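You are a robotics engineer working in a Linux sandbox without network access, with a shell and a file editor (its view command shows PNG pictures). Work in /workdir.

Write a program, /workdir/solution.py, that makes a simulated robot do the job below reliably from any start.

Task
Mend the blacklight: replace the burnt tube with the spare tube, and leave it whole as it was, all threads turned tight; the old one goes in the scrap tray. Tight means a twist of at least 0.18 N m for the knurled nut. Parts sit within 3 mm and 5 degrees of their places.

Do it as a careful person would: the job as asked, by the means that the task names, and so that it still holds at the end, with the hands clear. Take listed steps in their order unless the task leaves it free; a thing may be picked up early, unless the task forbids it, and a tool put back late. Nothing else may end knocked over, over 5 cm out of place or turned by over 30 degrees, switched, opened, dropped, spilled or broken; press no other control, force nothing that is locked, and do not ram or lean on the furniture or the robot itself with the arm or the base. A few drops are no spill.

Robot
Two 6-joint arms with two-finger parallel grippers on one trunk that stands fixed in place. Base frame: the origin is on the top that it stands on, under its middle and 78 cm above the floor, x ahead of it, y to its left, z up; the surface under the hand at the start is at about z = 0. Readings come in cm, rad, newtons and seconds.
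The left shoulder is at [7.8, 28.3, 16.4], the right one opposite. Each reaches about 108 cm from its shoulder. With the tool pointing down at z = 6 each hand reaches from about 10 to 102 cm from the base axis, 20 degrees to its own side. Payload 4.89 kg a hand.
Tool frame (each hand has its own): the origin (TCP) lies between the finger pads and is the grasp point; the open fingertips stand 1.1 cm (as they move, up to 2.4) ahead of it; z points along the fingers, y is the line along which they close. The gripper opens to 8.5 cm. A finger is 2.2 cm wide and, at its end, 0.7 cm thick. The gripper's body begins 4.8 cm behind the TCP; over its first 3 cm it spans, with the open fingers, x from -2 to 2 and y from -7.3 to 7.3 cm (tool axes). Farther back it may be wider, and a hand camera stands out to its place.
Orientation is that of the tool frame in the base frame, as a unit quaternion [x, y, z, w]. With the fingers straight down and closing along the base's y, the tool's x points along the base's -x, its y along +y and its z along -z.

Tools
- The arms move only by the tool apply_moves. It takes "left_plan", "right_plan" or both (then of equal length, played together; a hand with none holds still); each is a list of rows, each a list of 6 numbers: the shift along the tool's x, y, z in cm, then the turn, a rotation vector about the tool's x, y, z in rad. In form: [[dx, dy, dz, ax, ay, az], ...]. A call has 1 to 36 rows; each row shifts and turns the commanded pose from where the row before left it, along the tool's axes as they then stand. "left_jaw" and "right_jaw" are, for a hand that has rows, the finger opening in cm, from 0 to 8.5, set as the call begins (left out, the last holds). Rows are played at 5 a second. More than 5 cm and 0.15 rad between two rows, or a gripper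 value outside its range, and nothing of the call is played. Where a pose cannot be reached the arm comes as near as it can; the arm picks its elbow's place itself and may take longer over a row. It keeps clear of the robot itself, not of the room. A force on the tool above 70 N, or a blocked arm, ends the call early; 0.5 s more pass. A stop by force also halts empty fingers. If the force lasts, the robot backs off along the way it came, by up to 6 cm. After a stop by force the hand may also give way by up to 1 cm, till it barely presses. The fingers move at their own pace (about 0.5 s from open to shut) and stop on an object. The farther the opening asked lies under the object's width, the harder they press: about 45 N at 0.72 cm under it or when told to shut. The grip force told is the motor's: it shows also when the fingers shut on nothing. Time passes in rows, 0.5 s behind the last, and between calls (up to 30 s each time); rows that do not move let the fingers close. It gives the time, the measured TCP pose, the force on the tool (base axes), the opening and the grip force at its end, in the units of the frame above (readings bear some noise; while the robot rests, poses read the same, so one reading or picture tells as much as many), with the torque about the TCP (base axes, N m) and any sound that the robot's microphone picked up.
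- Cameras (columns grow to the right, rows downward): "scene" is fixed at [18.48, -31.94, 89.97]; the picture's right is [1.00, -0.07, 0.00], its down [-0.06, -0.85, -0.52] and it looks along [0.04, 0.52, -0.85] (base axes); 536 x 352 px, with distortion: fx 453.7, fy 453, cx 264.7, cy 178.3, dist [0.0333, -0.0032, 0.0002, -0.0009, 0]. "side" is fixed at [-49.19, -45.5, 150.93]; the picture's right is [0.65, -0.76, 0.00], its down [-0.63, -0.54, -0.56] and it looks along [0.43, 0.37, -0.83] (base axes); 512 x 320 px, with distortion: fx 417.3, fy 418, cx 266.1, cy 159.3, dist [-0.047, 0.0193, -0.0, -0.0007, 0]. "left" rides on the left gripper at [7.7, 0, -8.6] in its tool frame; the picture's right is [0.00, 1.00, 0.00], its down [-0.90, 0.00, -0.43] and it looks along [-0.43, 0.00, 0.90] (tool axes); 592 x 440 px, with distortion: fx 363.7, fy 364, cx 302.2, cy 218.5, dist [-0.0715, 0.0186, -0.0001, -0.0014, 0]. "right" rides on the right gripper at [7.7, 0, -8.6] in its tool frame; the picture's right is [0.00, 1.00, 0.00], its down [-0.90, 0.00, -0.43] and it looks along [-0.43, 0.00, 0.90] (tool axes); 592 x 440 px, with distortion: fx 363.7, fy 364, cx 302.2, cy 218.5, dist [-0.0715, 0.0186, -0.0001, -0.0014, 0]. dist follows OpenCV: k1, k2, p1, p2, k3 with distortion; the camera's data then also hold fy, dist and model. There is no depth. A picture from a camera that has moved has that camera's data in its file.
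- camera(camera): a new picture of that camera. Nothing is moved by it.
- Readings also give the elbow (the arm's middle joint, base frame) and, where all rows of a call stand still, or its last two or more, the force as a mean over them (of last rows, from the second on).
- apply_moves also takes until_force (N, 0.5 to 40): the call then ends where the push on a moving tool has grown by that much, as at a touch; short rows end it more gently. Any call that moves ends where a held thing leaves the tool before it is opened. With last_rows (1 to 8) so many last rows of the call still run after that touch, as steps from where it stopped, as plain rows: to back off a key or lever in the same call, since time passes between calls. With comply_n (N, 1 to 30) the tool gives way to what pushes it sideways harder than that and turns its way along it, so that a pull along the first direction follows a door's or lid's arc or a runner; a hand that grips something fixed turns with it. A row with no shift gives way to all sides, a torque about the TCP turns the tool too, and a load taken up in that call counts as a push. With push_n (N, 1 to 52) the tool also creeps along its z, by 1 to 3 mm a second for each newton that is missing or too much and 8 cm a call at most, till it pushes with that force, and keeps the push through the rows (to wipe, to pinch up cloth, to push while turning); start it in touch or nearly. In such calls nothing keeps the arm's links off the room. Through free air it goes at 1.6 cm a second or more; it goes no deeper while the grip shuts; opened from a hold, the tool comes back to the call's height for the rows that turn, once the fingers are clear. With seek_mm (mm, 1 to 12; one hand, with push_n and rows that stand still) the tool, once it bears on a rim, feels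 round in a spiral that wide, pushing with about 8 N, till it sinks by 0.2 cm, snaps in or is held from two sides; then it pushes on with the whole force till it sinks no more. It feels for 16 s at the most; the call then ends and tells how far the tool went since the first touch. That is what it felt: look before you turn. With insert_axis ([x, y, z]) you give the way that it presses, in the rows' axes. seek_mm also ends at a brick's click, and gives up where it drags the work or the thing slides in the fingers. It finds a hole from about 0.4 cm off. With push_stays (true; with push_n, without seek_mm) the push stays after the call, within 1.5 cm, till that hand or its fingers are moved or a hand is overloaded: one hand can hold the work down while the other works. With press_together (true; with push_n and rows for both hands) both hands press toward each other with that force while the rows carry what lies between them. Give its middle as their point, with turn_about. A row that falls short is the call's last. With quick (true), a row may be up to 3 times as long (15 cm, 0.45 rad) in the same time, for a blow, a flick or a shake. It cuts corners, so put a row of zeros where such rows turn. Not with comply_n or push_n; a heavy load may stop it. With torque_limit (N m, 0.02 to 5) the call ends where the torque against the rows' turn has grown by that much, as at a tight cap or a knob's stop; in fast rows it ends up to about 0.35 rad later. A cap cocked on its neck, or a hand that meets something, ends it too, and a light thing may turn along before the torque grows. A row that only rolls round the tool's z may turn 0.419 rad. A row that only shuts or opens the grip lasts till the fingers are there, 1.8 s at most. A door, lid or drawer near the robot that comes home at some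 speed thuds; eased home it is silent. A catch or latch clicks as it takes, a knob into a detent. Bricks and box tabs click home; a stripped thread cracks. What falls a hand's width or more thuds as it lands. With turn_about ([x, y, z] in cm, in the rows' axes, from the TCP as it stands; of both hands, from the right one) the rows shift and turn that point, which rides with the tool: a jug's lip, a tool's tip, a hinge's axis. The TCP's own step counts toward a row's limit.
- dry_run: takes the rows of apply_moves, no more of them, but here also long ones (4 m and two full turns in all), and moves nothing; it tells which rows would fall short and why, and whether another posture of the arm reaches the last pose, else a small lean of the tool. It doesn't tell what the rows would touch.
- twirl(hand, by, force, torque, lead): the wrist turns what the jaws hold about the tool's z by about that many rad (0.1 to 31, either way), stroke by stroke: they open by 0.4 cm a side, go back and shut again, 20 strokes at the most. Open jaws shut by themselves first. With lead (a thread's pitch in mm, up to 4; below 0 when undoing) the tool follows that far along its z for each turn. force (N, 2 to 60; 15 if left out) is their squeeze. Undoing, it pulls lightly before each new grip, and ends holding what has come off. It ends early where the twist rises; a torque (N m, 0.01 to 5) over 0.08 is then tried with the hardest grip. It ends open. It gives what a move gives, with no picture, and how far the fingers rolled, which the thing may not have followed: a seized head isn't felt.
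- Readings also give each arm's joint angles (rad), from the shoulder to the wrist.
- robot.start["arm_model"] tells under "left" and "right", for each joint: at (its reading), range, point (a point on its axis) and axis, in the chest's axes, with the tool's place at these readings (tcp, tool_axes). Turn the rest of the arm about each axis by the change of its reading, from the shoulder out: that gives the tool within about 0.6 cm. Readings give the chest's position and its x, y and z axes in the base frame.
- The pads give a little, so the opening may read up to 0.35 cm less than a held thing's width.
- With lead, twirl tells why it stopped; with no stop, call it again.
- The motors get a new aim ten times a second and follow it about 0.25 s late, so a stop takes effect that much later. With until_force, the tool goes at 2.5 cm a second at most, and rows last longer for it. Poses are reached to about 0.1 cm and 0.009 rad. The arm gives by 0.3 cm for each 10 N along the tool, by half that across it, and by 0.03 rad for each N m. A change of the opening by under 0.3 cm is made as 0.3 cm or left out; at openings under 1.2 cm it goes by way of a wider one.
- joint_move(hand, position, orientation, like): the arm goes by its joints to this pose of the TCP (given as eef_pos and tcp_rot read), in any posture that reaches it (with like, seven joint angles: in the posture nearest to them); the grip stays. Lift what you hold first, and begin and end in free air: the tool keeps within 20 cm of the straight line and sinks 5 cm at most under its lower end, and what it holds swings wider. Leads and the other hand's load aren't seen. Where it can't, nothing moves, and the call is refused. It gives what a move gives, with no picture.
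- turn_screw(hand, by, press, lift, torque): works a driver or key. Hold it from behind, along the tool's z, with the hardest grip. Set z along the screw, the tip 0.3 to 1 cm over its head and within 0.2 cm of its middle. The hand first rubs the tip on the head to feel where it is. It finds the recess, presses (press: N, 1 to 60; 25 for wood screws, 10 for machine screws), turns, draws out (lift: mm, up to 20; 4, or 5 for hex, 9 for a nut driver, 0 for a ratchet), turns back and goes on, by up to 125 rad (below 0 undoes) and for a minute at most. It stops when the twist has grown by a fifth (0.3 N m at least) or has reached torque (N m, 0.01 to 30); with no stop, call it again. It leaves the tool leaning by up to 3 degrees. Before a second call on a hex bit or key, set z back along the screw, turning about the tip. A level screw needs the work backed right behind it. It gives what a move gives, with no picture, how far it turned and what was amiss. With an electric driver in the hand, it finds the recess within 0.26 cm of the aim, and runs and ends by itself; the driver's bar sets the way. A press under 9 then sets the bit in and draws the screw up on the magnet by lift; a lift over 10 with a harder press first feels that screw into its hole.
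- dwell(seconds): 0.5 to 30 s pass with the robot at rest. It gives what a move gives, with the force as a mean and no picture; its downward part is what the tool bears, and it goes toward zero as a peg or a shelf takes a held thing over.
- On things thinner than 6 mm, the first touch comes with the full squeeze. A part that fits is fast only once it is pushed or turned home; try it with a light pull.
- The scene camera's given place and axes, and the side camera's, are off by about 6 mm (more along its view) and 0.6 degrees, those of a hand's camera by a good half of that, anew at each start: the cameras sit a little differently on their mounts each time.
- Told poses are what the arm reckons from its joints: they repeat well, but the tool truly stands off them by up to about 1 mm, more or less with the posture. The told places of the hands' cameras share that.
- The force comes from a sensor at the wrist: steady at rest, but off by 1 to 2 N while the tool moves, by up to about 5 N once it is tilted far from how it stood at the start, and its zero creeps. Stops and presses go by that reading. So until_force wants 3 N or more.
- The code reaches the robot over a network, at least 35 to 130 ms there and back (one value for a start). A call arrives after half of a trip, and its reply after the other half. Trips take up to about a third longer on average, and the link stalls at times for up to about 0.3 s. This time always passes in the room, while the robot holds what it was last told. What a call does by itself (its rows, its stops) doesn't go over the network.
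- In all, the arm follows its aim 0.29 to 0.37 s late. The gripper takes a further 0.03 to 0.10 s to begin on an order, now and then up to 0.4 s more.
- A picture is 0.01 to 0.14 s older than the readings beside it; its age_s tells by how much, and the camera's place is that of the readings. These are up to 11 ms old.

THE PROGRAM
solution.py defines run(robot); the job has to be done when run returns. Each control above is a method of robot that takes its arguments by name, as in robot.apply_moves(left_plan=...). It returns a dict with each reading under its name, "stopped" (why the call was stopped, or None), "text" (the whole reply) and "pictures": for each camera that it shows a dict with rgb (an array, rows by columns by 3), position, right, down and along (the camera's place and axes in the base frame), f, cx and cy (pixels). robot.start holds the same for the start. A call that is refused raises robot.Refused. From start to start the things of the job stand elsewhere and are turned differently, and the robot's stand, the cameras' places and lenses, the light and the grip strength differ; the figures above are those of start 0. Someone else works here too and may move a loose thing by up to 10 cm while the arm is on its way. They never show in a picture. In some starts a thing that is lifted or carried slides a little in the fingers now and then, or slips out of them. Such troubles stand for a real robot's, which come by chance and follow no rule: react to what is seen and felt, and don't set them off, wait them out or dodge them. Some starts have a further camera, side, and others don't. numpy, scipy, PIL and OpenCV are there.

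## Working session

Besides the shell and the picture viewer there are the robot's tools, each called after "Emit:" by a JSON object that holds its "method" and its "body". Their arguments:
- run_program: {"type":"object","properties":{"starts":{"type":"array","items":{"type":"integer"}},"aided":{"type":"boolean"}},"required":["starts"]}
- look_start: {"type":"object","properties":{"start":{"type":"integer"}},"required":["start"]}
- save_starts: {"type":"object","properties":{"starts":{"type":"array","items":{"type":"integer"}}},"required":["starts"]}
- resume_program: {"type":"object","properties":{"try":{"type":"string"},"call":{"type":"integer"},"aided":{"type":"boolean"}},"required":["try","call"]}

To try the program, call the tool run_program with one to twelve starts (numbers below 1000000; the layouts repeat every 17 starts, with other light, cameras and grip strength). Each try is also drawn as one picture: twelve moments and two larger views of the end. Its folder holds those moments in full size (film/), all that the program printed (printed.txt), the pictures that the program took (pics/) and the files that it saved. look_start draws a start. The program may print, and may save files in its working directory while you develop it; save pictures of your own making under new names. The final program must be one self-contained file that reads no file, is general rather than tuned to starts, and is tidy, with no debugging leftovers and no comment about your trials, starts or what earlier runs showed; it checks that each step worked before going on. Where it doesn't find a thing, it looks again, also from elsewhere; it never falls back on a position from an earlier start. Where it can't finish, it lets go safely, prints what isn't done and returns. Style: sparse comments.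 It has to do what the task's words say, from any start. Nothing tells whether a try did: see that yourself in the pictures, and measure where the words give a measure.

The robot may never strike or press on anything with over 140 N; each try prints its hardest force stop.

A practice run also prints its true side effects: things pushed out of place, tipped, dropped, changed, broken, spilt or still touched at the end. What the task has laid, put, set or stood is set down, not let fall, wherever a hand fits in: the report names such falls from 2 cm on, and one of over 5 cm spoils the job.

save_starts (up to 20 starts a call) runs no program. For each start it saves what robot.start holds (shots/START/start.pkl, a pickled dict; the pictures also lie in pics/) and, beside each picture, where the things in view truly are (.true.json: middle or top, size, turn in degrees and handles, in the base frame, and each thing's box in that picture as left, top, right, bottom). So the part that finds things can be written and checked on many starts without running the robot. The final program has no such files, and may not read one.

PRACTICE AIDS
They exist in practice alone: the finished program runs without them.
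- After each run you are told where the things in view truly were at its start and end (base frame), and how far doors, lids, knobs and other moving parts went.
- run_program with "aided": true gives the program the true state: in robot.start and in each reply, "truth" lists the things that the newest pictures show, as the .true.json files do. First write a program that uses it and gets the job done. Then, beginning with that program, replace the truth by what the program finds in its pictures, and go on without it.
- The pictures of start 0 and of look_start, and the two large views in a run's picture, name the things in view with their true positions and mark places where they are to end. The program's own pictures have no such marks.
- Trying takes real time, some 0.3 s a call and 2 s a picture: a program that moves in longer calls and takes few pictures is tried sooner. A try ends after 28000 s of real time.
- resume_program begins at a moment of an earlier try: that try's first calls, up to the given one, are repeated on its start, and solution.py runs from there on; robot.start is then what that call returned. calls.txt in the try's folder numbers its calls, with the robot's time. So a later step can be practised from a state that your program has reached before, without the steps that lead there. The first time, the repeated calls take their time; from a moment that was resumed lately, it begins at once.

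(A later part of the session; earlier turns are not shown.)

Emit:
{"method": "run_program", "body": {"starts": [212,213,214,215,216,217,218,219,220,221,222,223]}}

```text
start 212: the program ran to its end; ended at 798 s after 1109 calls; force stops 0; side effects: none; picture: runs/046_start212/film.png
truly, at the start (base frame, cm): tube guard middle [18.0, 15.0, 5.0], turned -90.0 degrees; filter pane middle [18.0, 15.0, 5.8], turned -90.0 degrees; lamp bezel middle [18.0, 15.0, 6.7], turned -90.0 degrees; spare tube middle [18.5, 43.0, 0.8], turned 81.0 degrees; knurled nut middle [18.0, 24.0, 7.9], turned -90.0 degrees; knurled nut middle [18.0, 6.0, 7.9], turned -90.0 degrees; scrap top [25.0, -14.0, 0.4], turned -90.0 degrees; leaflet middle [43.6, 15.2, 13.3], turned -93.0 degrees; tube cradle middle [26.0, 43.0, 1.1], turned -90.0 degrees; scrap tray middle [25.0, -14.0, 1.3], turned -90.0 degrees; blacklight housing middle [18.0, 15.0, 3.9], turned -90.0 degrees
truly, at the end (base frame, cm): tube guard middle [17.9, 14.9, 5.0], turned -90.0 degrees; filter pane middle [17.9, 14.9, 5.8], turned -90.0 degrees; lamp bezel middle [18.0, 14.9, 6.7], turned -90.0 degrees; spare tube middle [17.9, 14.9, 3.2], turned 90.0 degrees; knurled nut middle [18.0, 23.9, 7.9], turned -21.0 degrees; knurled nut middle [17.9, 5.9, 7.9], turned -32.0 degrees; burnt tube middle [24.9, -14.0, 1.2], turned -90.0 degrees; scrap top [25.0, -14.0, 0.4], turned -90.0 degrees; scrap tray middle [25.0, -14.0, 1.3], turned -90.0 degrees; leaflet middle [43.6, 15.2, 13.3], turned -93.0 degrees; blacklight housing middle [17.9, 14.9, 3.9], turned -90.0 degrees
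A nut is tightened to 0.33 N m.
A nut is tightened to 0.35 N m.
The blacklight is mended and the burnt tube lies in the scrap tray.

start 213: the program ran to its end; ended at 653 s after 531 calls; force stops 0; side effects: none; picture: runs/046_start213/film.png
truly, at the start (base frame, cm): tube guard middle [13.0, 5.0, 5.0], turned -90.0 degrees; filter pane middle [13.0, 5.0, 5.8], turned -90.0 degrees; lamp bezel middle [13.0, 5.0, 6.7], turned -90.0 degrees; spare tube middle [9.3, 29.6, 0.8], turned -13.0 degrees; knurled nut middle [13.0, 14.0, 7.9], turned -90.0 degrees; knurled nut middle [13.0, -4.0, 7.9], turned -90.0 degrees; scrap top [20.0, -24.0, 0.4], turned -90.0 degrees; leaflet middle [37.4, 7.4, 13.3], turned -93.0 degrees; tube cradle middle [21.0, 33.0, 1.1], turned -90.0 degrees
truly, at the end (base frame, cm): tube guard middle [13.1, 4.9, 5.0], turned -90.0 degrees; filter pane middle [13.1, 4.9, 5.8], turned -90.0 degrees; lamp bezel middle [13.1, 4.9, 6.7], turned -90.0 degrees; spare tube middle [13.1, 4.9, 3.2], turned -90.0 degrees; knurled nut middle [13.1, 13.9, 7.9], turned -51.0 degrees; knurled nut middle [13.1, -4.1, 7.9], turned -32.0 degrees; burnt tube middle [20.0, -24.0, 1.2], turned -90.0 degrees; scrap top [20.0, -24.0, 0.4], turned -90.0 degrees; scrap tray middle [20.0, -24.0, 1.3], turned -90.0 degrees; blacklight housing middle [13.1, 4.9, 3.9], turned -90.0 degrees; leaflet middle [37.4, 7.4, 13.3], turned -93.0 degrees
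A nut is tightened to 0.33 N m.
A nut is tightened to 0.35 N m.
The blacklight is mended and the burnt tube lies in the scrap tray.

start 214: the program ran to its end; ended at 618 s after 376 calls; force stops 0; side effects: none; picture: runs/046_start214/film.png
truly, at the start (base frame, cm): tube guard middle [13.0, 15.0, 5.0], turned -90.0 degrees; filter pane middle [13.0, 15.0, 5.8], turned -90.0 degrees; lamp bezel middle [13.0, 15.0, 6.7], turned -90.0 degrees; spare tube middle [3.2, 21.4, 0.8], turned 90.0 degrees; knurled nut middle [13.0, 24.0, 7.9], turned -90.0 degrees; knurled nut middle [13.0, 6.0, 7.9], turned -90.0 degrees; scrap top [20.0, -14.0, 0.4], turned -90.0 degrees; tube cradle middle [21.0, 43.0, 1.1], turned -90.0 degrees; leaflet middle [36.6, 21.8, 13.3], turned -91.0 degrees
truly, at the end (base frame, cm): tube guard middle [12.9, 15.0, 5.0], turned -90.0 degrees; filter pane middle [13.0, 15.0, 5.8], turned -90.0 degrees; lamp bezel middle [13.0, 15.0, 6.7], turned -90.0 degrees; spare tube middle [13.0, 15.0, 3.2], turned 90.0 degrees; knurled nut middle [13.0, 24.0, 7.9], turned -17.0 degrees; knurled nut middle [12.9, 6.0, 7.9], turned -26.0 degrees; burnt tube middle [20.0, -14.0, 1.2], turned -89.0 degrees; scrap top [20.0, -14.0, 0.4], turned -90.0 degrees; scrap tray middle [20.0, -14.0, 1.3], turned -90.0 degrees; blacklight housing middle [13.0, 15.0, 3.9], turned -90.0 degrees; leaflet middle [36.6, 21.8, 13.3], turned -91.0 degrees
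A nut is tightened to 0.34 N m.
A nut is tightened to 0.35 N m.
The blacklight is mended and the burnt tube lies in the scrap tray.

start 215: the program ran to its end; ended at 582 s after 354 calls; force stops 0; side effects: none; picture: runs/046_start215/film.png
truly, at the start (base frame, cm): tube guard middle [18.0, 0.0, 5.0], turned -90.0 degrees; filter pane middle [18.0, 0.0, 5.8], turned -90.0 degrees; lamp bezel middle [18.0, 0.0, 6.7], turned -90.0 degrees; spare tube middle [15.8, 22.5, 0.8], turned -46.0 degrees; knurled nut middle [18.0, 9.0, 7.9], turned -90.0 degrees; knurled nut middle [18.0, -9.0, 7.9], turned -90.0 degrees; scrap top [25.0, -29.0, 0.4], turned -90.0 degrees; leaflet middle [43.4, -10.4, 13.3], turned -84.0 degrees; scrap tray middle [25.0, -29.0, 1.3], turned -90.0 degrees; blacklight housing middle [18.0, 0.0, 3.9], turned -90.0 degrees
truly, at the end (base frame, cm): tube guard middle [18.0, 0.0, 5.0], turned -90.0 degrees; filter pane middle [18.0, 0.0, 5.8], turned -90.0 degrees; lamp bezel middle [18.0, 0.0, 6.7], turned -90.0 degrees; spare tube middle [18.0, 0.0, 3.2], turned -90.0 degrees; knurled nut middle [18.0, 9.0, 7.9], turned -28.0 degrees; knurled nut middle [18.0, -9.0, 7.9], turned -22.0 degrees; burnt tube middle [24.9, -29.0, 1.2], turned -90.0 degrees; scrap top [25.0, -29.0, 0.4], turned -90.0 degrees; scrap tray middle [25.0, -29.0, 1.3], turned -90.0 degrees; leaflet middle [43.4, -10.4, 13.3], turned -84.0 degrees; blacklight housing middle [18.0, 0.0, 3.9], turned -90.0 degrees
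A nut is tightened to 0.37 N m.
A nut is tightened to 0.33 N m.
The blacklight is mended and the burnt tube lies in the scrap tray.

start 216: the program ran to its end; ended at 589 s after 374 calls; force stops 0; side effects: none; picture: runs/046_start216/film.png
truly, at the start (base frame, cm): tube guard middle [18.0, 0.0, 5.0], turned -90.0 degrees; filter pane middle [18.0, 0.0, 5.8], turned -90.0 degrees; lamp bezel middle [18.0, 0.0, 6.7], turned -90.0 degrees; spare tube middle [17.1, 25.2, 0.8], turned -42.0 degrees; knurled nut middle [18.0, 9.0, 7.9], turned -90.0 degrees; knurled nut middle [18.0, -9.0, 7.9], turned -90.0 degrees; scrap top [25.0, -29.0, 0.4], turned -90.0 degrees; leaflet middle [45.3, -0.3, 13.3], turned -84.0 degrees
truly, at the end (base frame, cm): tube guard middle [18.0, 0.1, 5.0], turned -90.0 degrees; filter pane middle [18.0, 0.1, 5.8], turned -90.0 degrees; lamp bezel middle [18.0, 0.1, 6.7], turned -90.0 degrees; spare tube middle [18.0, 0.1, 3.2], turned -90.0 degrees; knurled nut middle [18.0, 9.1, 7.9], turned -35.0 degrees; knurled nut middle [18.0, -8.9, 7.9], turned -18.0 degrees; burnt tube middle [25.1, -29.0, 1.2], turned -89.0 degrees; scrap top [25.0, -29.0, 0.4], turned -90.0 degrees; scrap tray middle [25.0, -29.0, 1.3], turned -90.0 degrees; blacklight housing middle [18.0, 0.1, 3.9], turned -90.0 degrees; leaflet middle [45.3, -0.3, 13.3], turned -84.0 degrees
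A nut is tightened to 0.38 N m.
A nut is tightened to 0.40 N m.
The blacklight is mended and the burnt tube lies in the scrap tray.

start 217: the program ran to its end; ended at 599 s after 383 calls; force stops 0; side effects: none; picture: runs/046_start217/film.png
truly, at the start (base frame, cm): tube guard middle [18.0, -10.0, 5.0], turned -90.0 degrees; filter pane middle [18.0, -10.0, 5.8], turned -90.0 degrees; lamp bezel middle [18.0, -10.0, 6.7], turned -90.0 degrees; spare tube middle [22.5, 19.1, 1.1], turned 7.0 degrees; knurled nut middle [18.0, -1.0, 7.9], turned -90.0 degrees; knurled nut middle [18.0, -19.0, 7.9], turned -90.0 degrees; scrap top [25.0, -39.0, 0.4], turned -90.0 degrees; leaflet middle [42.6, -13.2, 13.3], turned -87.0 degrees; blacklight housing middle [18.0, -10.0, 3.9], turned -90.0 degrees; scrap tray middle [25.0, -39.0, 1.3], turned -90.0 degrees; tube cradle middle [14.4, 20.5, 1.1], turned -84.0 degrees
truly, at the end (base frame, cm): tube guard middle [18.0, -10.1, 5.0], turned -91.0 degrees; filter pane middle [18.0, -10.0, 5.8], turned -90.0 degrees; lamp bezel middle [18.0, -10.0, 6.7], turned -90.0 degrees; spare tube middle [18.0, -10.0, 3.2], turned 90.0 degrees; knurled nut middle [18.1, -1.0, 7.9], turned -36.0 degrees; knurled nut middle [17.9, -19.0, 7.9], turned -37.0 degrees; burnt tube middle [25.0, -39.0, 1.2], turned -90.0 degrees; scrap top [25.0, -39.0, 0.4], turned -90.0 degrees; scrap tray middle [25.0, -39.0, 1.3], turned -90.0 degrees; leaflet middle [42.6, -13.2, 13.3], turned -87.0 degrees; blacklight housing middle [18.0, -10.0, 3.9], turned -91.0 degrees
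The lamp bezel slipped out of the fingers.
A nut is tightened to 0.33 N m.
A nut is tightened to 0.39 N m.
The blacklight is mended and the burnt tube lies in the scrap tray.

start 218: the program ran to its end; ended at 638 s after 399 calls; force stops 0; side effects: none; picture: runs/046_start218/film.png
truly, at the start (base frame, cm): tube guard middle [18.0, 10.0, 5.0], turned -90.0 degrees; filter pane middle [18.0, 10.0, 5.8], turned -90.0 degrees; lamp bezel middle [18.0, 10.0, 6.7], turned -90.0 degrees; spare tube middle [25.8, 34.9, 1.3], turned -8.0 degrees; knurled nut middle [18.0, 19.0, 7.9], turned -90.0 degrees; knurled nut middle [18.0, 1.0, 7.9], turned -90.0 degrees; scrap top [25.0, -19.0, 0.4], turned -90.0 degrees; leaflet middle [44.5, 10.2, 13.3], turned -93.0 degrees
truly, at the end (base frame, cm): tube guard middle [18.2, 9.9, 5.0], turned -91.0 degrees; filter pane middle [18.2, 9.9, 5.8], turned -91.0 degrees; lamp bezel middle [18.2, 9.9, 6.7], turned -91.0 degrees; spare tube middle [18.2, 9.9, 3.2], turned 90.0 degrees; knurled nut middle [18.2, 18.9, 7.9], turned 100.0 degrees; knurled nut middle [18.1, 0.9, 7.9], turned -41.0 degrees; burnt tube middle [25.0, -18.3, 1.2], turned -90.0 degrees; scrap top [25.0, -19.0, 0.4], turned -90.0 degrees; scrap tray middle [25.0, -19.0, 1.3], turned -90.0 degrees; leaflet middle [44.5, 10.2, 13.3], turned -93.0 degrees; blacklight housing middle [18.2, 9.9, 3.9], turned -90.0 degrees
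The lamp bezel slipped out of the fingers.
The tube guard slipped out of the fingers.
A nut is tightened to 0.36 N m.
A nut is tightened to 0.37 N m.
The blacklight is mended and the burnt tube lies in the scrap tray.

start 219: the program ran to its end; ended at 647 s after 389 calls; force stops 0; side effects: none; picture: runs/046_start219/film.png
truly, at the start (base frame, cm): tube guard middle [18.0, -10.0, 5.0], turned -90.0 degrees; filter pane middle [18.0, -10.0, 5.8], turned -90.0 degrees; lamp bezel middle [18.0, -10.0, 6.7], turned -90.0 degrees; spare tube middle [10.7, 8.5, 0.8], turned 120.0 degrees; knurled nut middle [18.0, -1.0, 7.9], turned -90.0 degrees; knurled nut middle [18.0, -19.0, 7.9], turned -90.0 degrees; scrap top [25.0, -39.0, 0.4], turned -90.0 degrees; leaflet middle [42.2, -13.7, 13.3], turned -91.0 degrees; blacklight housing middle [18.0, -10.0, 3.9], turned -90.0 degrees; scrap tray middle [25.0, -39.0, 1.3], turned -90.0 degrees; tube cradle middle [14.4, 18.4, 1.1], turned -67.0 degrees
truly, at the end (base frame, cm): tube guard middle [17.9, -10.1, 5.0], turned -90.0 degrees; filter pane middle [18.0, -10.0, 5.8], turned -90.0 degrees; lamp bezel middle [17.9, -10.1, 6.7], turned -90.0 degrees; spare tube middle [17.9, -10.1, 3.2], turned 90.0 degrees; knurled nut middle [18.0, -1.1, 7.9], turned -35.0 degrees; knurled nut middle [17.9, -19.1, 7.9], turned -21.0 degrees; burnt tube middle [25.3, -39.0, 1.2], turned -90.0 degrees; scrap top [25.0, -39.0, 0.4], turned -90.0 degrees; scrap tray middle [25.0, -39.0, 1.3], turned -90.0 degrees; leaflet middle [42.2, -13.7, 13.3], turned -91.0 degrees; blacklight housing middle [17.9, -10.1, 3.9], turned -90.0 degrees
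A nut is tightened to 0.39 N m.
A nut is tightened to 0.34 N m.
The blacklight is mended and the burnt tube lies in the scrap tray.

start 220: the program ran to its end; ended at 651 s after 392 calls; force stops 0; side effects: none; picture: runs/046_start220/film.png
truly, at the start (base frame, cm): tube guard middle [13.0, 0.0, 5.0], turned -90.0 degrees; filter pane middle [13.0, 0.0, 5.8], turned -90.0 degrees; lamp bezel middle [13.0, 0.0, 6.7], turned -90.0 degrees; spare tube middle [5.6, 19.5, 0.8], turned -3.0 degrees; knurled nut middle [13.0, 9.0, 7.9], turned -90.0 degrees; knurled nut middle [13.0, -9.0, 7.9], turned -90.0 degrees; leaflet middle [39.1, -3.8, 13.3], turned -86.0 degrees; scrap tray middle [20.0, -29.0, 1.3], turned -90.0 degrees
truly, at the end (base frame, cm): tube guard middle [12.9, -0.1, 5.0], turned -90.0 degrees; filter pane middle [12.9, -0.1, 5.8], turned -90.0 degrees; lamp bezel middle [12.9, -0.1, 6.7], turned -90.0 degrees; spare tube middle [12.9, -0.1, 3.2], turned 90.0 degrees; knurled nut middle [13.0, 8.9, 7.9], turned -141.0 degrees; knurled nut middle [12.9, -9.1, 7.9], turned -40.0 degrees; burnt tube middle [19.6, -28.5, 1.2], turned -90.0 degrees; scrap top [20.0, -29.0, 0.4], turned -90.0 degrees; leaflet middle [39.1, -3.8, 13.3], turned -86.0 degrees; blacklight housing middle [12.9, -0.1, 3.9], turned -90.0 degrees
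A nut is tightened to 0.36 N m.
A nut is tightened to 0.35 N m.
The blacklight is mended and the burnt tube lies in the scrap tray.

start 221: the program ran to its end; ended at 666 s after 397 calls; force stops 0; side effects: none; picture: runs/046_start221/film.png
truly, at the start (base frame, cm): tube guard middle [18.0, 20.0, 5.0], turned -90.0 degrees; filter pane middle [18.0, 20.0, 5.8], turned -90.0 degrees; lamp bezel middle [18.0, 20.0, 6.7], turned -90.0 degrees; spare tube middle [23.5, 55.5, 1.2], turned -169.0 degrees; knurled nut middle [18.0, 29.0, 7.9], turned -90.0 degrees; knurled nut middle [18.0, 11.0, 7.9], turned -90.0 degrees; scrap top [25.0, -9.0, 0.4], turned -90.0 degrees; leaflet middle [43.5, 17.7, 13.3], turned -95.0 degrees; blacklight housing middle [18.0, 20.0, 3.9], turned -90.0 degrees; scrap tray middle [25.0, -9.0, 1.3], turned -90.0 degrees; tube cradle middle [17.1, 56.2, 1.1], turned -128.0 degrees
truly, at the end (base frame, cm): tube guard middle [18.0, 19.8, 5.0], turned -90.0 degrees; filter pane middle [18.0, 19.9, 5.8], turned -91.0 degrees; lamp bezel middle [18.0, 19.9, 6.7], turned -90.0 degrees; spare tube middle [18.0, 19.9, 3.2], turned -90.0 degrees; knurled nut middle [18.0, 28.9, 7.9], turned -19.0 degrees; knurled nut middle [17.9, 10.9, 7.9], turned -32.0 degrees; burnt tube middle [25.1, -8.4, 1.2], turned -89.0 degrees; scrap top [25.0, -9.0, 0.4], turned -90.0 degrees; scrap tray middle [25.0, -9.0, 1.3], turned -90.0 degrees; leaflet middle [43.5, 17.7, 13.3], turned -95.0 degrees; blacklight housing middle [18.0, 19.9, 3.9], turned -90.0 degrees
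A nut is tightened to 0.34 N m.
A nut is tightened to 0.36 N m.
The blacklight is mended and the burnt tube lies in the scrap tray.

start 222: the program ran to its end; ended at 627 s after 407 calls; force stops 0; side effects: none; picture: runs/046_start222/film.png
truly, at the start (base frame, cm): tube guard middle [13.0, 5.0, 5.0], turned -90.0 degrees; filter pane middle [13.0, 5.0, 5.8], turned -90.0 degrees; lamp bezel middle [13.0, 5.0, 6.7], turned -90.0 degrees; spare tube middle [24.8, 26.2, 1.2], turned -41.0 degrees; knurled nut middle [13.0, 14.0, 7.9], turned -90.0 degrees; knurled nut middle [13.0, -4.0, 7.9], turned -90.0 degrees; scrap top [20.0, -24.0, 0.4], turned -90.0 degrees; leaflet middle [39.1, -4.9, 13.3], turned -96.0 degrees
truly, at the end (base frame, cm): tube guard middle [13.4, 5.0, 5.0], turned -90.0 degrees; filter pane middle [13.4, 5.0, 5.8], turned -90.0 degrees; lamp bezel middle [13.5, 5.0, 6.7], turned -90.0 degrees; spare tube middle [13.4, 5.0, 3.2], turned -89.0 degrees; knurled nut middle [13.3, 14.0, 7.9], turned -21.0 degrees; knurled nut middle [13.5, -4.0, 7.9], turned -81.0 degrees; burnt tube middle [20.1, -24.1, 1.2], turned -90.0 degrees; scrap top [20.0, -24.0, 0.4], turned -90.0 degrees; scrap tray middle [20.0, -24.0, 1.3], turned -90.0 degrees; leaflet middle [39.1, -4.9, 13.3], turned -96.0 degrees; blacklight housing middle [13.4, 5.0, 3.9], turned -90.0 degrees
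A nut is tightened to 0.33 N m.
A nut is tightened to 0.31 N m.
The blacklight is mended and the burnt tube lies in the scrap tray.

start 223: the program ran to its end; ended at 598 s after 372 calls; force stops 0; side effects: none; picture: runs/046_start223/film.png
truly, at the start (base frame, cm): tube guard middle [18.0, 5.0, 5.0], turned -90.0 degrees; filter pane middle [18.0, 5.0, 5.8], turned -90.0 degrees; lamp bezel middle [18.0, 5.0, 6.7], turned -90.0 degrees; spare tube middle [16.4, 29.8, 0.8], turned 141.0 degrees; knurled nut middle [18.0, 14.0, 7.9], turned -90.0 degrees; knurled nut middle [18.0, -4.0, 7.9], turned -90.0 degrees; scrap top [25.0, -24.0, 0.4], turned -90.0 degrees; leaflet middle [44.1, 11.7, 13.3], turned -90.0 degrees
truly, at the end (base frame, cm): tube guard middle [18.1, 5.0, 5.0], turned -90.0 degrees; filter pane middle [18.0, 5.0, 5.8], turned -90.0 degrees; lamp bezel middle [18.1, 5.0, 6.7], turned -90.0 degrees; spare tube middle [18.0, 5.0, 3.2], turned 90.0 degrees; knurled nut middle [18.1, 14.0, 7.9], turned -27.0 degrees; knurled nut middle [18.0, -4.0, 7.9], turned -37.0 degrees; burnt tube middle [25.1, -24.0, 1.2], turned -90.0 degrees; scrap top [25.0, -24.0, 0.4], turned -90.0 degrees; scrap tray middle [25.0, -24.0, 1.3], turned -90.0 degrees; blacklight housing middle [18.0, 5.0, 3.9], turned -90.0 degrees; leaflet middle [44.1, 11.7, 13.3], turned -90.0 degrees
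A nut is tightened to 0.38 N m.
A nut is tightened to 0.33 N m.
The blacklight is mended and the burnt tube lies in the scrap tray.
```

```bash
cd /workdir; cmp solution.py final_046.py && cmp solution.py runs/046_start223/solution.py && echo same; grep -n "DEV\|log(\|truth\|open(\|RESUME\|pickle" solution.py; sed -n 1,22p solution.py; for s in 212 213 215; do echo $s $(awk '{print $4}' runs/046_start$s/calls.txt | sort | uniq -c | tr '\n' ' '); done; awk '$4=="dry_run"{c[int($2/20)*20]++} END{for(k in c) if(c[k]>15) print k,c[k]}' runs/046_start212/calls.txt | sort -n; grep -n "#" solution.py | grep -v "# -----"
```

```text
same
318:        level = np.log(self.rgb + 14)
338:        r, g, b = np.moveaxis(np.log((self.rgb + 8) / (grey + 8)), 2, 0)
"""Replaces the blacklight's burnt tube: nuts and plates off, tubes swapped, plates and nuts on, nuts tight.

Things are found by fitting their shapes to the hand cameras' pictures. Lengths are in cm; poses are 4x4 matrices.
"""
from collections import namedtuple
from itertools import chain, islice, product

import cv2
import numpy as np
from scipy.ndimage import map_coordinates, maximum_filter
from scipy.spatial import cKDTree
from scipy.spatial.transform import Rotation

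PI = np.pi
UP = np.array([0.0, 0.0, 1.0])


class Trouble(Exception):
    """A step of the job could not be done."""


# ---------------------------------------------------------------- geometry
212 260 apply_moves 87 camera 762 dry_run
213 247 apply_moves 91 camera 193 dry_run
215 230 apply_moves 81 camera 43 dry_run
300 66
320 133
340 16
360 36
380 87
400 86
420 87
440 80
460 80
480 49
355:        self.colours["glass"] = np.maximum(self.colours["purple"], over(light, 0.2, 0.2))  # or its glare
700:    if shape is PANE and abs(pose[2, 2]) < 0.6:  # on edge, its glass hardly shows a colour
1021:        if 0.3 < free.edges < 0.8:  # it may lean on something
1155:LEVELS = (4.0, 8.7, 9.7, 12.0, 19.0)  # heights at which a load may be carried
1156:LANE_X = 22.0  # detours pass here, between the robot and the leaflet
1467:            elif grasp.width > RAIL_OPENING and not bench.track(hand.look(), part):  # a standing plate is edge-on here
1504:        yaws = yaw_of(pose) + np.array([0, PI]) if shape in TUBES else np.arange(8) * PI / 4  # a tube would roll away
1641:TIGHT = (0.32, 0.3, 0.27, 0.25, 0.23)  # N m, asked of each new grip; the fingers slip at about this
1937:        # Gripping the nut draws the lamp along, so it is gripped just where it was undone.
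```

View /workdir/runs/046_start218/film.png

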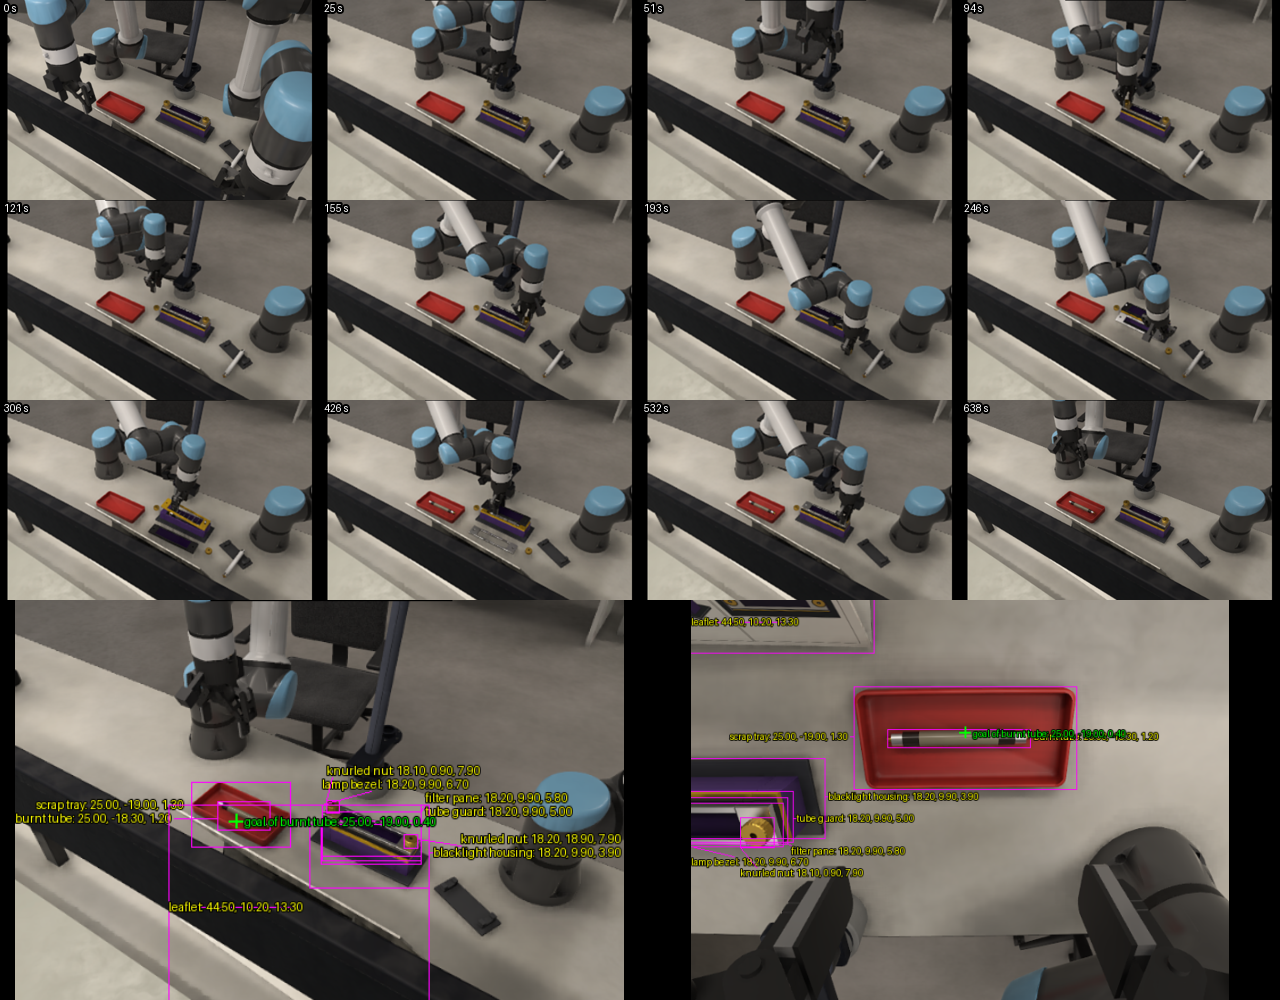

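View /workdir/runs/046_start212/film.png

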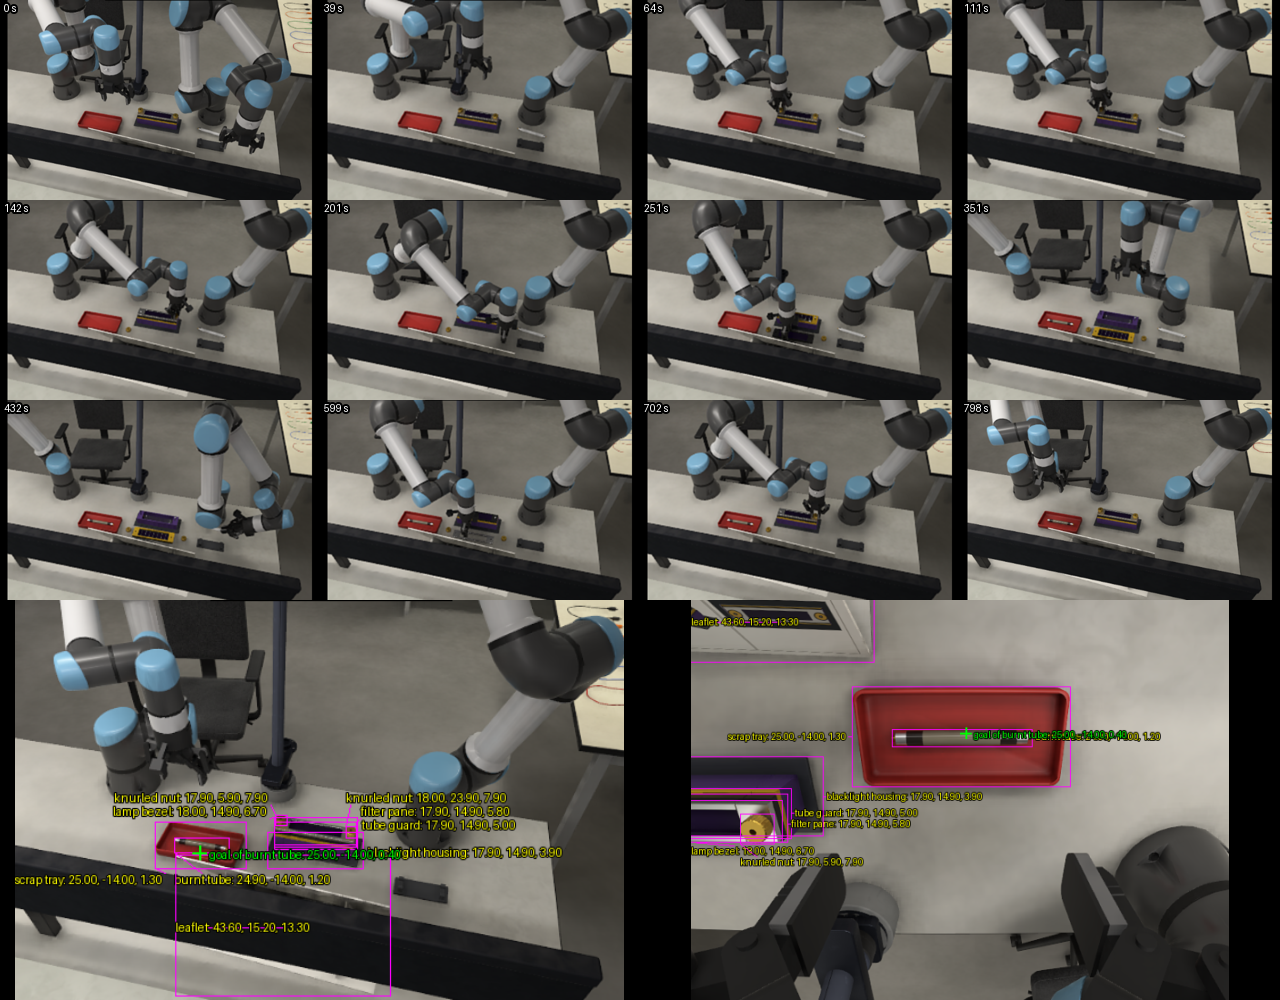

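```bash
cd /workdir && awk '$2>295 && $2<520 {if($4!=p){if(p)print t,p,n; n=0; t=$2} p=$4; n++} END{print t,p,n}' runs/046_start212/calls.txt | tr '\n' ';'; echo; sed -n '/def within_reach/,/def line/p;/def posture/,/^$/p' src/a_motion.py
```

```text
296.1 apply_moves 1;296.1 camera 1;296.4 dry_run 1;299.3 apply_moves 1;299.4 camera 1;300.9 apply_moves 4;306.2 camera 1;306.4 dry_run 1;310.4 apply_moves 1;310.5 camera 1;311.6 dry_run 198;339.2 apply_moves 4;352.3 dry_run 16;362.6 apply_moves 2;364.6 camera 1;366.1 apply_moves 4;371.2 camera 1;372.0 dry_run 505;494.4 apply_moves 1;494.5 camera 1;496.1 apply_moves 5;502.2 camera 1;504.2 apply_moves 5;
    def posture(self, pose):
        """For a tool pose: base joint, wrist roll, the span from shoulder to wrist, and its level part."""
        heading, link, inner = self.wrist(pose)
        roll = np.arctan2(-pose[:3, 0] @ np.cross(pose[:3, 2], link), -pose[:3, 0] @ link)
        ahead = inner @ ray(heading)
        return self.side * wrap(heading), self.side * roll, np.hypot(ahead, inner[2]), ahead

    def within_reach(self, pose):
        _, roll, span, ahead = self.posture(pose)
        return abs(roll) < ROLL_MAX + 0.06 and 16.5 < span < UPPER_ARM + FOREARM - 2.5 and ahead > 5

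    def line(self, a, b, step):
```

Emit:
{"method": "run_program", "body": {"starts": [224,225,226,227,228,229,230,231,232,233]}}

```text
start 224: the program ran to its end; ended at 584 s after 374 calls; force stops 0; side effects: none; picture: runs/047_start224/film.png
truly, at the start (base frame, cm): tube guard middle [18.0, 0.0, 5.0], turned -90.0 degrees; filter pane middle [18.0, 0.0, 5.8], turned -90.0 degrees; lamp bezel middle [18.0, 0.0, 6.7], turned -90.0 degrees; spare tube middle [23.6, 30.1, 1.1], turned -176.0 degrees; knurled nut middle [18.0, 9.0, 7.9], turned -90.0 degrees; knurled nut middle [18.0, -9.0, 7.9], turned -90.0 degrees; scrap top [25.0, -29.0, 0.4], turned -90.0 degrees; leaflet middle [44.3, 1.6, 13.3], turned -82.0 degrees
truly, at the end (base frame, cm): tube guard middle [18.0, -0.2, 5.0], turned -91.0 degrees; filter pane middle [17.9, -0.2, 5.8], turned -91.0 degrees; lamp bezel middle [17.9, -0.3, 6.7], turned -91.0 degrees; spare tube middle [18.0, -0.2, 3.2], turned -91.0 degrees; knurled nut middle [18.1, 8.8, 7.9], turned -31.0 degrees; knurled nut middle [17.9, -9.2, 7.9], turned -16.0 degrees; burnt tube middle [24.9, -28.5, 1.2], turned -90.0 degrees; scrap top [25.0, -29.0, 0.4], turned -90.0 degrees; scrap tray middle [25.0, -29.0, 1.3], turned -90.0 degrees; blacklight housing middle [18.0, -0.2, 3.9], turned -91.0 degrees; leaflet middle [44.3, 1.6, 13.3], turned -82.0 degrees
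A nut is tightened to 0.33 N m.
A nut is tightened to 0.33 N m.
The blacklight is mended and the burnt tube lies in the scrap tray.

start 225: the program ran to its end; ended at 570 s after 368 calls; force stops 0; side effects: none; picture: runs/047_start225/film.png
truly, at the start (base frame, cm): tube guard middle [18.0, 0.0, 5.0], turned -90.0 degrees; filter pane middle [18.0, 0.0, 5.8], turned -90.0 degrees; lamp bezel middle [18.0, 0.0, 6.7], turned -90.0 degrees; spare tube middle [13.2, 21.4, 0.8], turned -125.0 degrees; knurled nut middle [18.0, 9.0, 7.9], turned -90.0 degrees; knurled nut middle [18.0, -9.0, 7.9], turned -90.0 degrees; scrap top [25.0, -29.0, 0.4], turned -90.0 degrees; leaflet middle [42.1, 9.7, 13.3], turned -94.0 degrees; scrap tray middle [25.0, -29.0, 1.3], turned -90.0 degrees
truly, at the end (base frame, cm): tube guard middle [18.2, 0.0, 5.0], turned -90.0 degrees; filter pane middle [18.2, 0.1, 5.8], turned -90.0 degrees; lamp bezel middle [18.1, 0.0, 6.7], turned -90.0 degrees; spare tube middle [18.1, 0.0, 3.2], turned -90.0 degrees; knurled nut middle [18.2, 9.0, 7.9], turned -90.0 degrees; knurled nut middle [18.1, -9.0, 7.9], turned -17.0 degrees; burnt tube middle [25.0, -29.1, 1.2], turned -90.0 degrees; scrap top [25.0, -29.0, 0.4], turned -90.0 degrees; scrap tray middle [25.0, -29.0, 1.3], turned -90.0 degrees; blacklight housing middle [18.1, 0.0, 3.9], turned -90.0 degrees
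A nut is tightened to 0.37 N m.
A nut is tightened to 0.36 N m.
The blacklight is mended and the burnt tube lies in the scrap tray.

start 226: the program ran to its end; ended at 620 s after 476 calls; force stops 0; side effects: none; picture: runs/047_start226/film.png
truly, at the start (base frame, cm): tube guard middle [13.0, 5.0, 5.0], turned -90.0 degrees; filter pane middle [13.0, 5.0, 5.8], turned -90.0 degrees; lamp bezel middle [13.0, 5.0, 6.7], turned -90.0 degrees; spare tube middle [8.1, 26.4, 0.8], turned 12.0 degrees; knurled nut middle [13.0, 14.0, 7.9], turned -90.0 degrees; knurled nut middle [13.0, -4.0, 7.9], turned -90.0 degrees; scrap top [20.0, -24.0, 0.4], turned -90.0 degrees; leaflet middle [36.8, 10.3, 13.3], turned -93.0 degrees; scrap tray middle [20.0, -24.0, 1.3], turned -90.0 degrees
truly, at the end (base frame, cm): tube guard middle [13.2, 5.0, 5.0], turned -90.0 degrees; filter pane middle [13.1, 5.0, 5.8], turned -90.0 degrees; lamp bezel middle [13.1, 5.0, 6.7], turned -90.0 degrees; spare tube middle [13.1, 5.0, 3.2], turned 90.0 degrees; knurled nut middle [13.1, -4.0, 7.9], turned -33.0 degrees; burnt tube middle [20.2, -23.4, 1.2], turned -90.0 degrees; scrap top [20.0, -24.0, 0.4], turned -90.0 degrees; scrap tray middle [20.0, -24.0, 1.3], turned -90.0 degrees; blacklight housing middle [13.1, 5.0, 3.9], turned -90.0 degrees; leaflet middle [36.8, 10.3, 13.3], turned -93.0 degrees
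A nut is tightened to 0.34 N m.
A nut is tightened to 0.34 N m.
The blacklight is mended and the burnt tube lies in the scrap tray.

start 227: the program ran to its end; ended at 856 s after 512 calls; force stops 0; side effects: none; picture: runs/047_start227/film.png
truly, at the start (base frame, cm): tube guard middle [13.0, 15.0, 5.0], turned -90.0 degrees; filter pane middle [13.0, 15.0, 5.8], turned -90.0 degrees; lamp bezel middle [13.0, 15.0, 6.7], turned -90.0 degrees; spare tube middle [25.7, 51.0, 0.8], turned -88.0 degrees; knurled nut middle [13.0, 24.0, 7.9], turned -90.0 degrees; knurled nut middle [13.0, 6.0, 7.9], turned -90.0 degrees; scrap top [20.0, -14.0, 0.4], turned -90.0 degrees; tube cradle middle [21.0, 43.0, 1.1], turned -90.0 degrees
truly, at the end (base frame, cm): tube guard middle [12.9, 15.0, 5.0], turned -90.0 degrees; filter pane middle [12.9, 15.0, 5.8], turned -90.0 degrees; lamp bezel middle [12.9, 15.0, 6.7], turned -90.0 degrees; spare tube middle [12.9, 15.0, 3.2], turned 90.0 degrees; knurled nut middle [12.9, 24.0, 7.9], turned -17.0 degrees; knurled nut middle [12.9, 6.0, 7.9], turned -25.0 degrees; burnt tube middle [20.0, -14.0, 1.2], turned -90.0 degrees; scrap top [20.0, -14.0, 0.4], turned -90.0 degrees; scrap tray middle [20.0, -14.0, 1.3], turned -90.0 degrees; leaflet middle [38.9, 10.2, 13.3], turned -84.0 degrees; blacklight housing middle [12.9, 15.0, 3.9], turned -90.0 degrees
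A nut is tightened to 0.33 N m.
A nut is tightened to 0.35 N m.
The blacklight is mended and the burnt tube lies in the scrap tray.

start 228: the program ran to its end; ended at 616 s after 372 calls; force stops 0; side effects: none; picture: runs/047_start228/film.png
truly, at the start (base frame, cm): tube guard middle [13.0, 0.0, 5.0], turned -90.0 degrees; filter pane middle [13.0, 0.0, 5.8], turned -90.0 degrees; lamp bezel middle [13.0, 0.0, 6.7], turned -90.0 degrees; spare tube middle [17.6, 16.7, 0.8], turned -170.0 degrees; knurled nut middle [13.0, 9.0, 7.9], turned -90.0 degrees; knurled nut middle [13.0, -9.0, 7.9], turned -90.0 degrees; scrap top [20.0, -29.0, 0.4], turned -90.0 degrees; leaflet middle [38.6, -1.2, 13.3], turned -84.0 degrees; scrap tray middle [20.0, -29.0, 1.3], turned -90.0 degrees
truly, at the end (base frame, cm): tube guard middle [13.0, 0.1, 5.0], turned -90.0 degrees; filter pane middle [13.0, 0.0, 5.8], turned -90.0 degrees; lamp bezel middle [13.0, 0.0, 6.7], turned -90.0 degrees; spare tube middle [13.0, 0.0, 3.2], turned -90.0 degrees; knurled nut middle [13.0, 9.0, 7.9], turned -21.0 degrees; knurled nut middle [12.9, -9.0, 7.9], turned -38.0 degrees; burnt tube middle [20.1, -28.6, 1.2], turned -90.0 degrees; scrap top [20.0, -29.0, 0.4], turned -90.0 degrees; leaflet middle [38.6, -1.2, 13.3], turned -84.0 degrees; blacklight housing middle [13.0, 0.0, 3.9], turned -90.0 degrees
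A nut is tightened to 0.35 N m.
A nut is tightened to 0.35 N m.
The blacklight is mended and the burnt tube lies in the scrap tray.

start 229: the program ran to its end; ended at 843 s after 1098 calls; force stops 0; side effects: none; picture: runs/047_start229/film.png
truly, at the start (base frame, cm): tube guard middle [18.0, 15.0, 5.0], turned -90.0 degrees; filter pane middle [18.0, 15.0, 5.8], turned -90.0 degrees; lamp bezel middle [18.0, 15.0, 6.7], turned -90.0 degrees; spare tube middle [18.5, 43.0, 0.8], turned 81.0 degrees; knurled nut middle [18.0, 24.0, 7.9], turned -90.0 degrees; knurled nut middle [18.0, 6.0, 7.9], turned -90.0 degrees; scrap top [25.0, -14.0, 0.4], turned -90.0 degrees; leaflet middle [43.6, 15.2, 13.3], turned -93.0 degrees; blacklight housing middle [18.0, 15.0, 3.9], turned -90.0 degrees; scrap tray middle [25.0, -14.0, 1.3], turned -90.0 degrees
truly, at the end (base frame, cm): tube guard middle [18.1, 14.9, 5.0], turned -90.0 degrees; filter pane middle [18.1, 14.9, 5.8], turned -90.0 degrees; lamp bezel middle [18.1, 14.9, 6.7], turned -90.0 degrees; spare tube middle [18.1, 14.9, 3.2], turned 90.0 degrees; knurled nut middle [18.1, 23.9, 7.9], turned -24.0 degrees; knurled nut middle [18.1, 5.9, 7.9], turned -33.0 degrees; burnt tube middle [25.1, -14.0, 1.2], turned -91.0 degrees; scrap top [25.0, -14.0, 0.4], turned -90.0 degrees; scrap tray middle [25.0, -14.0, 1.3], turned -90.0 degrees; leaflet middle [43.6, 15.2, 13.3], turned -93.0 degrees; blacklight housing middle [18.1, 14.9, 3.9], turned -90.0 degrees
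A nut is tightened to 0.38 N m.
A nut is tightened to 0.33 N m.
The blacklight is mended and the burnt tube lies in the scrap tray.

start 230: the program ran to its end; ended at 678 s after 547 calls; force stops 0; side effects: none; picture: runs/047_start230/film.png
truly, at the start (base frame, cm): tube guard middle [13.0, 5.0, 5.0], turned -90.0 degrees; filter pane middle [13.0, 5.0, 5.8], turned -90.0 degrees; lamp bezel middle [13.0, 5.0, 6.7], turned -90.0 degrees; spare tube middle [9.3, 29.6, 0.8], turned -13.0 degrees; knurled nut middle [13.0, 14.0, 7.9], turned -90.0 degrees; knurled nut middle [13.0, -4.0, 7.9], turned -90.0 degrees; scrap top [20.0, -24.0, 0.4], turned -90.0 degrees; leaflet middle [37.4, 7.4, 13.3], turned -93.0 degrees
truly, at the end (base frame, cm): tube guard middle [12.9, 4.9, 5.0], turned -90.0 degrees; filter pane middle [12.9, 4.9, 5.8], turned -90.0 degrees; lamp bezel middle [13.0, 4.9, 6.7], turned -90.0 degrees; spare tube middle [12.9, 4.9, 3.2], turned -89.0 degrees; knurled nut middle [12.9, 13.9, 7.9], turned -21.0 degrees; knurled nut middle [12.9, -4.1, 7.9], turned -37.0 degrees; burnt tube middle [20.0, -24.0, 1.2], turned -90.0 degrees; scrap top [20.0, -24.0, 0.4], turned -90.0 degrees; scrap tray middle [20.0, -24.0, 1.3], turned -90.0 degrees; blacklight housing middle [12.9, 4.9, 3.9], turned -90.0 degrees; leaflet middle [37.4, 7.4, 13.3], turned -93.0 degrees
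A nut is tightened to 0.33 N m.
A nut is tightened to 0.36 N m.
The blacklight is mended and the burnt tube lies in the scrap tray.

start 231: the program ran to its end; ended at 603 s after 386 calls; force stops 0; side effects: none; picture: runs/047_start231/film.png
truly, at the start (base frame, cm): tube guard middle [13.0, 15.0, 5.0], turned -90.0 degrees; filter pane middle [13.0, 15.0, 5.8], turned -90.0 degrees; lamp bezel middle [13.0, 15.0, 6.7], turned -90.0 degrees; spare tube middle [3.2, 21.4, 0.8], turned 90.0 degrees; knurled nut middle [13.0, 24.0, 7.9], turned -90.0 degrees; knurled nut middle [13.0, 6.0, 7.9], turned -90.0 degrees; scrap top [20.0, -14.0, 0.4], turned -90.0 degrees; tube cradle middle [21.0, 43.0, 1.1], turned -90.0 degrees
truly, at the end (base frame, cm): tube guard middle [13.0, 15.0, 5.0], turned -90.0 degrees; filter pane middle [13.0, 15.0, 5.8], turned -90.0 degrees; lamp bezel middle [13.0, 15.0, 6.7], turned -90.0 degrees; spare tube middle [13.0, 15.0, 3.2], turned 90.0 degrees; knurled nut middle [13.0, 24.0, 7.9], turned -14.0 degrees; knurled nut middle [13.0, 6.0, 7.9], turned 9.0 degrees; burnt tube middle [20.0, -13.9, 1.2], turned -91.0 degrees; scrap top [20.0, -14.0, 0.4], turned -90.0 degrees; scrap tray middle [20.0, -14.0, 1.3], turned -90.0 degrees; blacklight housing middle [13.0, 15.0, 3.9], turned -90.0 degrees; leaflet middle [36.6, 21.8, 13.3], turned -91.0 degrees
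The filter pane slipped out of the fingers.
A nut is tightened to 0.36 N m.
A nut is tightened to 0.38 N m.
The blacklight is mended and the burnt tube lies in the scrap tray.

start 232: the program ran to its end; ended at 599 s after 375 calls; force stops 0; side effects: none; picture: runs/047_start232/film.png
truly, at the start (base frame, cm): tube guard middle [18.0, 0.0, 5.0], turned -90.0 degrees; filter pane middle [18.0, 0.0, 5.8], turned -90.0 degrees; lamp bezel middle [18.0, 0.0, 6.7], turned -90.0 degrees; spare tube middle [15.8, 22.5, 0.8], turned -46.0 degrees; knurled nut middle [18.0, 9.0, 7.9], turned -90.0 degrees; knurled nut middle [18.0, -9.0, 7.9], turned -90.0 degrees; scrap top [25.0, -29.0, 0.4], turned -90.0 degrees; leaflet middle [43.4, -10.4, 13.3], turned -84.0 degrees
truly, at the end (base frame, cm): tube guard middle [18.2, 0.0, 5.0], turned -91.0 degrees; filter pane middle [18.2, 0.0, 5.8], turned -91.0 degrees; lamp bezel middle [18.2, 0.0, 6.7], turned -91.0 degrees; spare tube middle [18.2, 0.0, 3.2], turned -91.0 degrees; knurled nut middle [18.3, 9.0, 7.9], turned -30.0 degrees; knurled nut middle [18.0, -9.0, 7.9], turned -55.0 degrees; burnt tube middle [25.0, -29.1, 1.2], turned -91.0 degrees; scrap top [25.0, -29.0, 0.4], turned -90.0 degrees; scrap tray middle [25.0, -29.0, 1.3], turned -90.0 degrees; leaflet middle [43.4, -10.4, 13.3], turned -84.0 degrees; blacklight housing middle [18.2, 0.0, 3.9], turned -91.0 degrees
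A nut is tightened to 0.37 N m.
A nut is tightened to 0.36 N m.
The blacklight is mended and the burnt tube lies in the scrap tray.

start 233: the program ran to its end; ended at 582 s after 366 calls; force stops 0; side effects: none; picture: runs/047_start233/film.png
truly, at the start (base frame, cm): tube guard middle [18.0, 0.0, 5.0], turned -90.0 degrees; filter pane middle [18.0, 0.0, 5.8], turned -90.0 degrees; lamp bezel middle [18.0, 0.0, 6.7], turned -90.0 degrees; spare tube middle [17.1, 25.2, 0.8], turned -42.0 degrees; knurled nut middle [18.0, 9.0, 7.9], turned -90.0 degrees; knurled nut middle [18.0, -9.0, 7.9], turned -90.0 degrees; scrap top [25.0, -29.0, 0.4], turned -90.0 degrees; leaflet middle [45.3, -0.4, 13.3], turned -84.0 degrees
truly, at the end (base frame, cm): tube guard middle [17.9, 0.0, 5.0], turned -90.0 degrees; filter pane middle [17.9, 0.0, 5.8], turned -90.0 degrees; lamp bezel middle [17.9, 0.0, 6.7], turned -90.0 degrees; spare tube middle [17.9, 0.0, 3.2], turned -90.0 degrees; knurled nut middle [18.0, 9.0, 7.9], turned -27.0 degrees; knurled nut middle [17.9, -9.0, 7.9], turned -17.0 degrees; burnt tube middle [24.9, -29.0, 1.2], turned -90.0 degrees; scrap top [25.0, -29.0, 0.4], turned -90.0 degrees; scrap tray middle [25.0, -29.0, 1.3], turned -90.0 degrees; blacklight housing middle [17.9, 0.0, 3.9], turned -90.0 degrees; leaflet middle [45.3, -0.4, 13.3], turned -84.0 degrees
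A nut is tightened to 0.33 N m.
A nut is tightened to 0.35 N m.
The blacklight is mended and the burnt tube lies in the scrap tray.
```

```bash
cd /workdir; cmp solution.py final_046.py && cmp solution.py runs/047_start233/solution.py && echo same; python3 - <<'E'
import cv2,glob,numpy as np
rows=[]
for s in (226,231,217):
    run=glob.glob(f'runs/04[67]_start{s}')[0]
    pics=sorted(glob.glob(run+'/pics/*_right.png'),key=lambda p:int(p.split('/')[-1].split('_')[0]))[-3:]
    ims=[cv2.imread(p) for p in pics]
    for im,p in zip(ims,pics): cv2.putText(im,f"{s} {p.split('/')[-1][:-10]}",(5,25),0,0.8,(0,0,255),2)
    rows.append(np.hstack([cv2.resize(im,(532,396),interpolation=cv2.INTER_AREA) for im in ims]))
cv2.imwrite('v/a.png',np.vstack(rows))
E
```

```text
same
```

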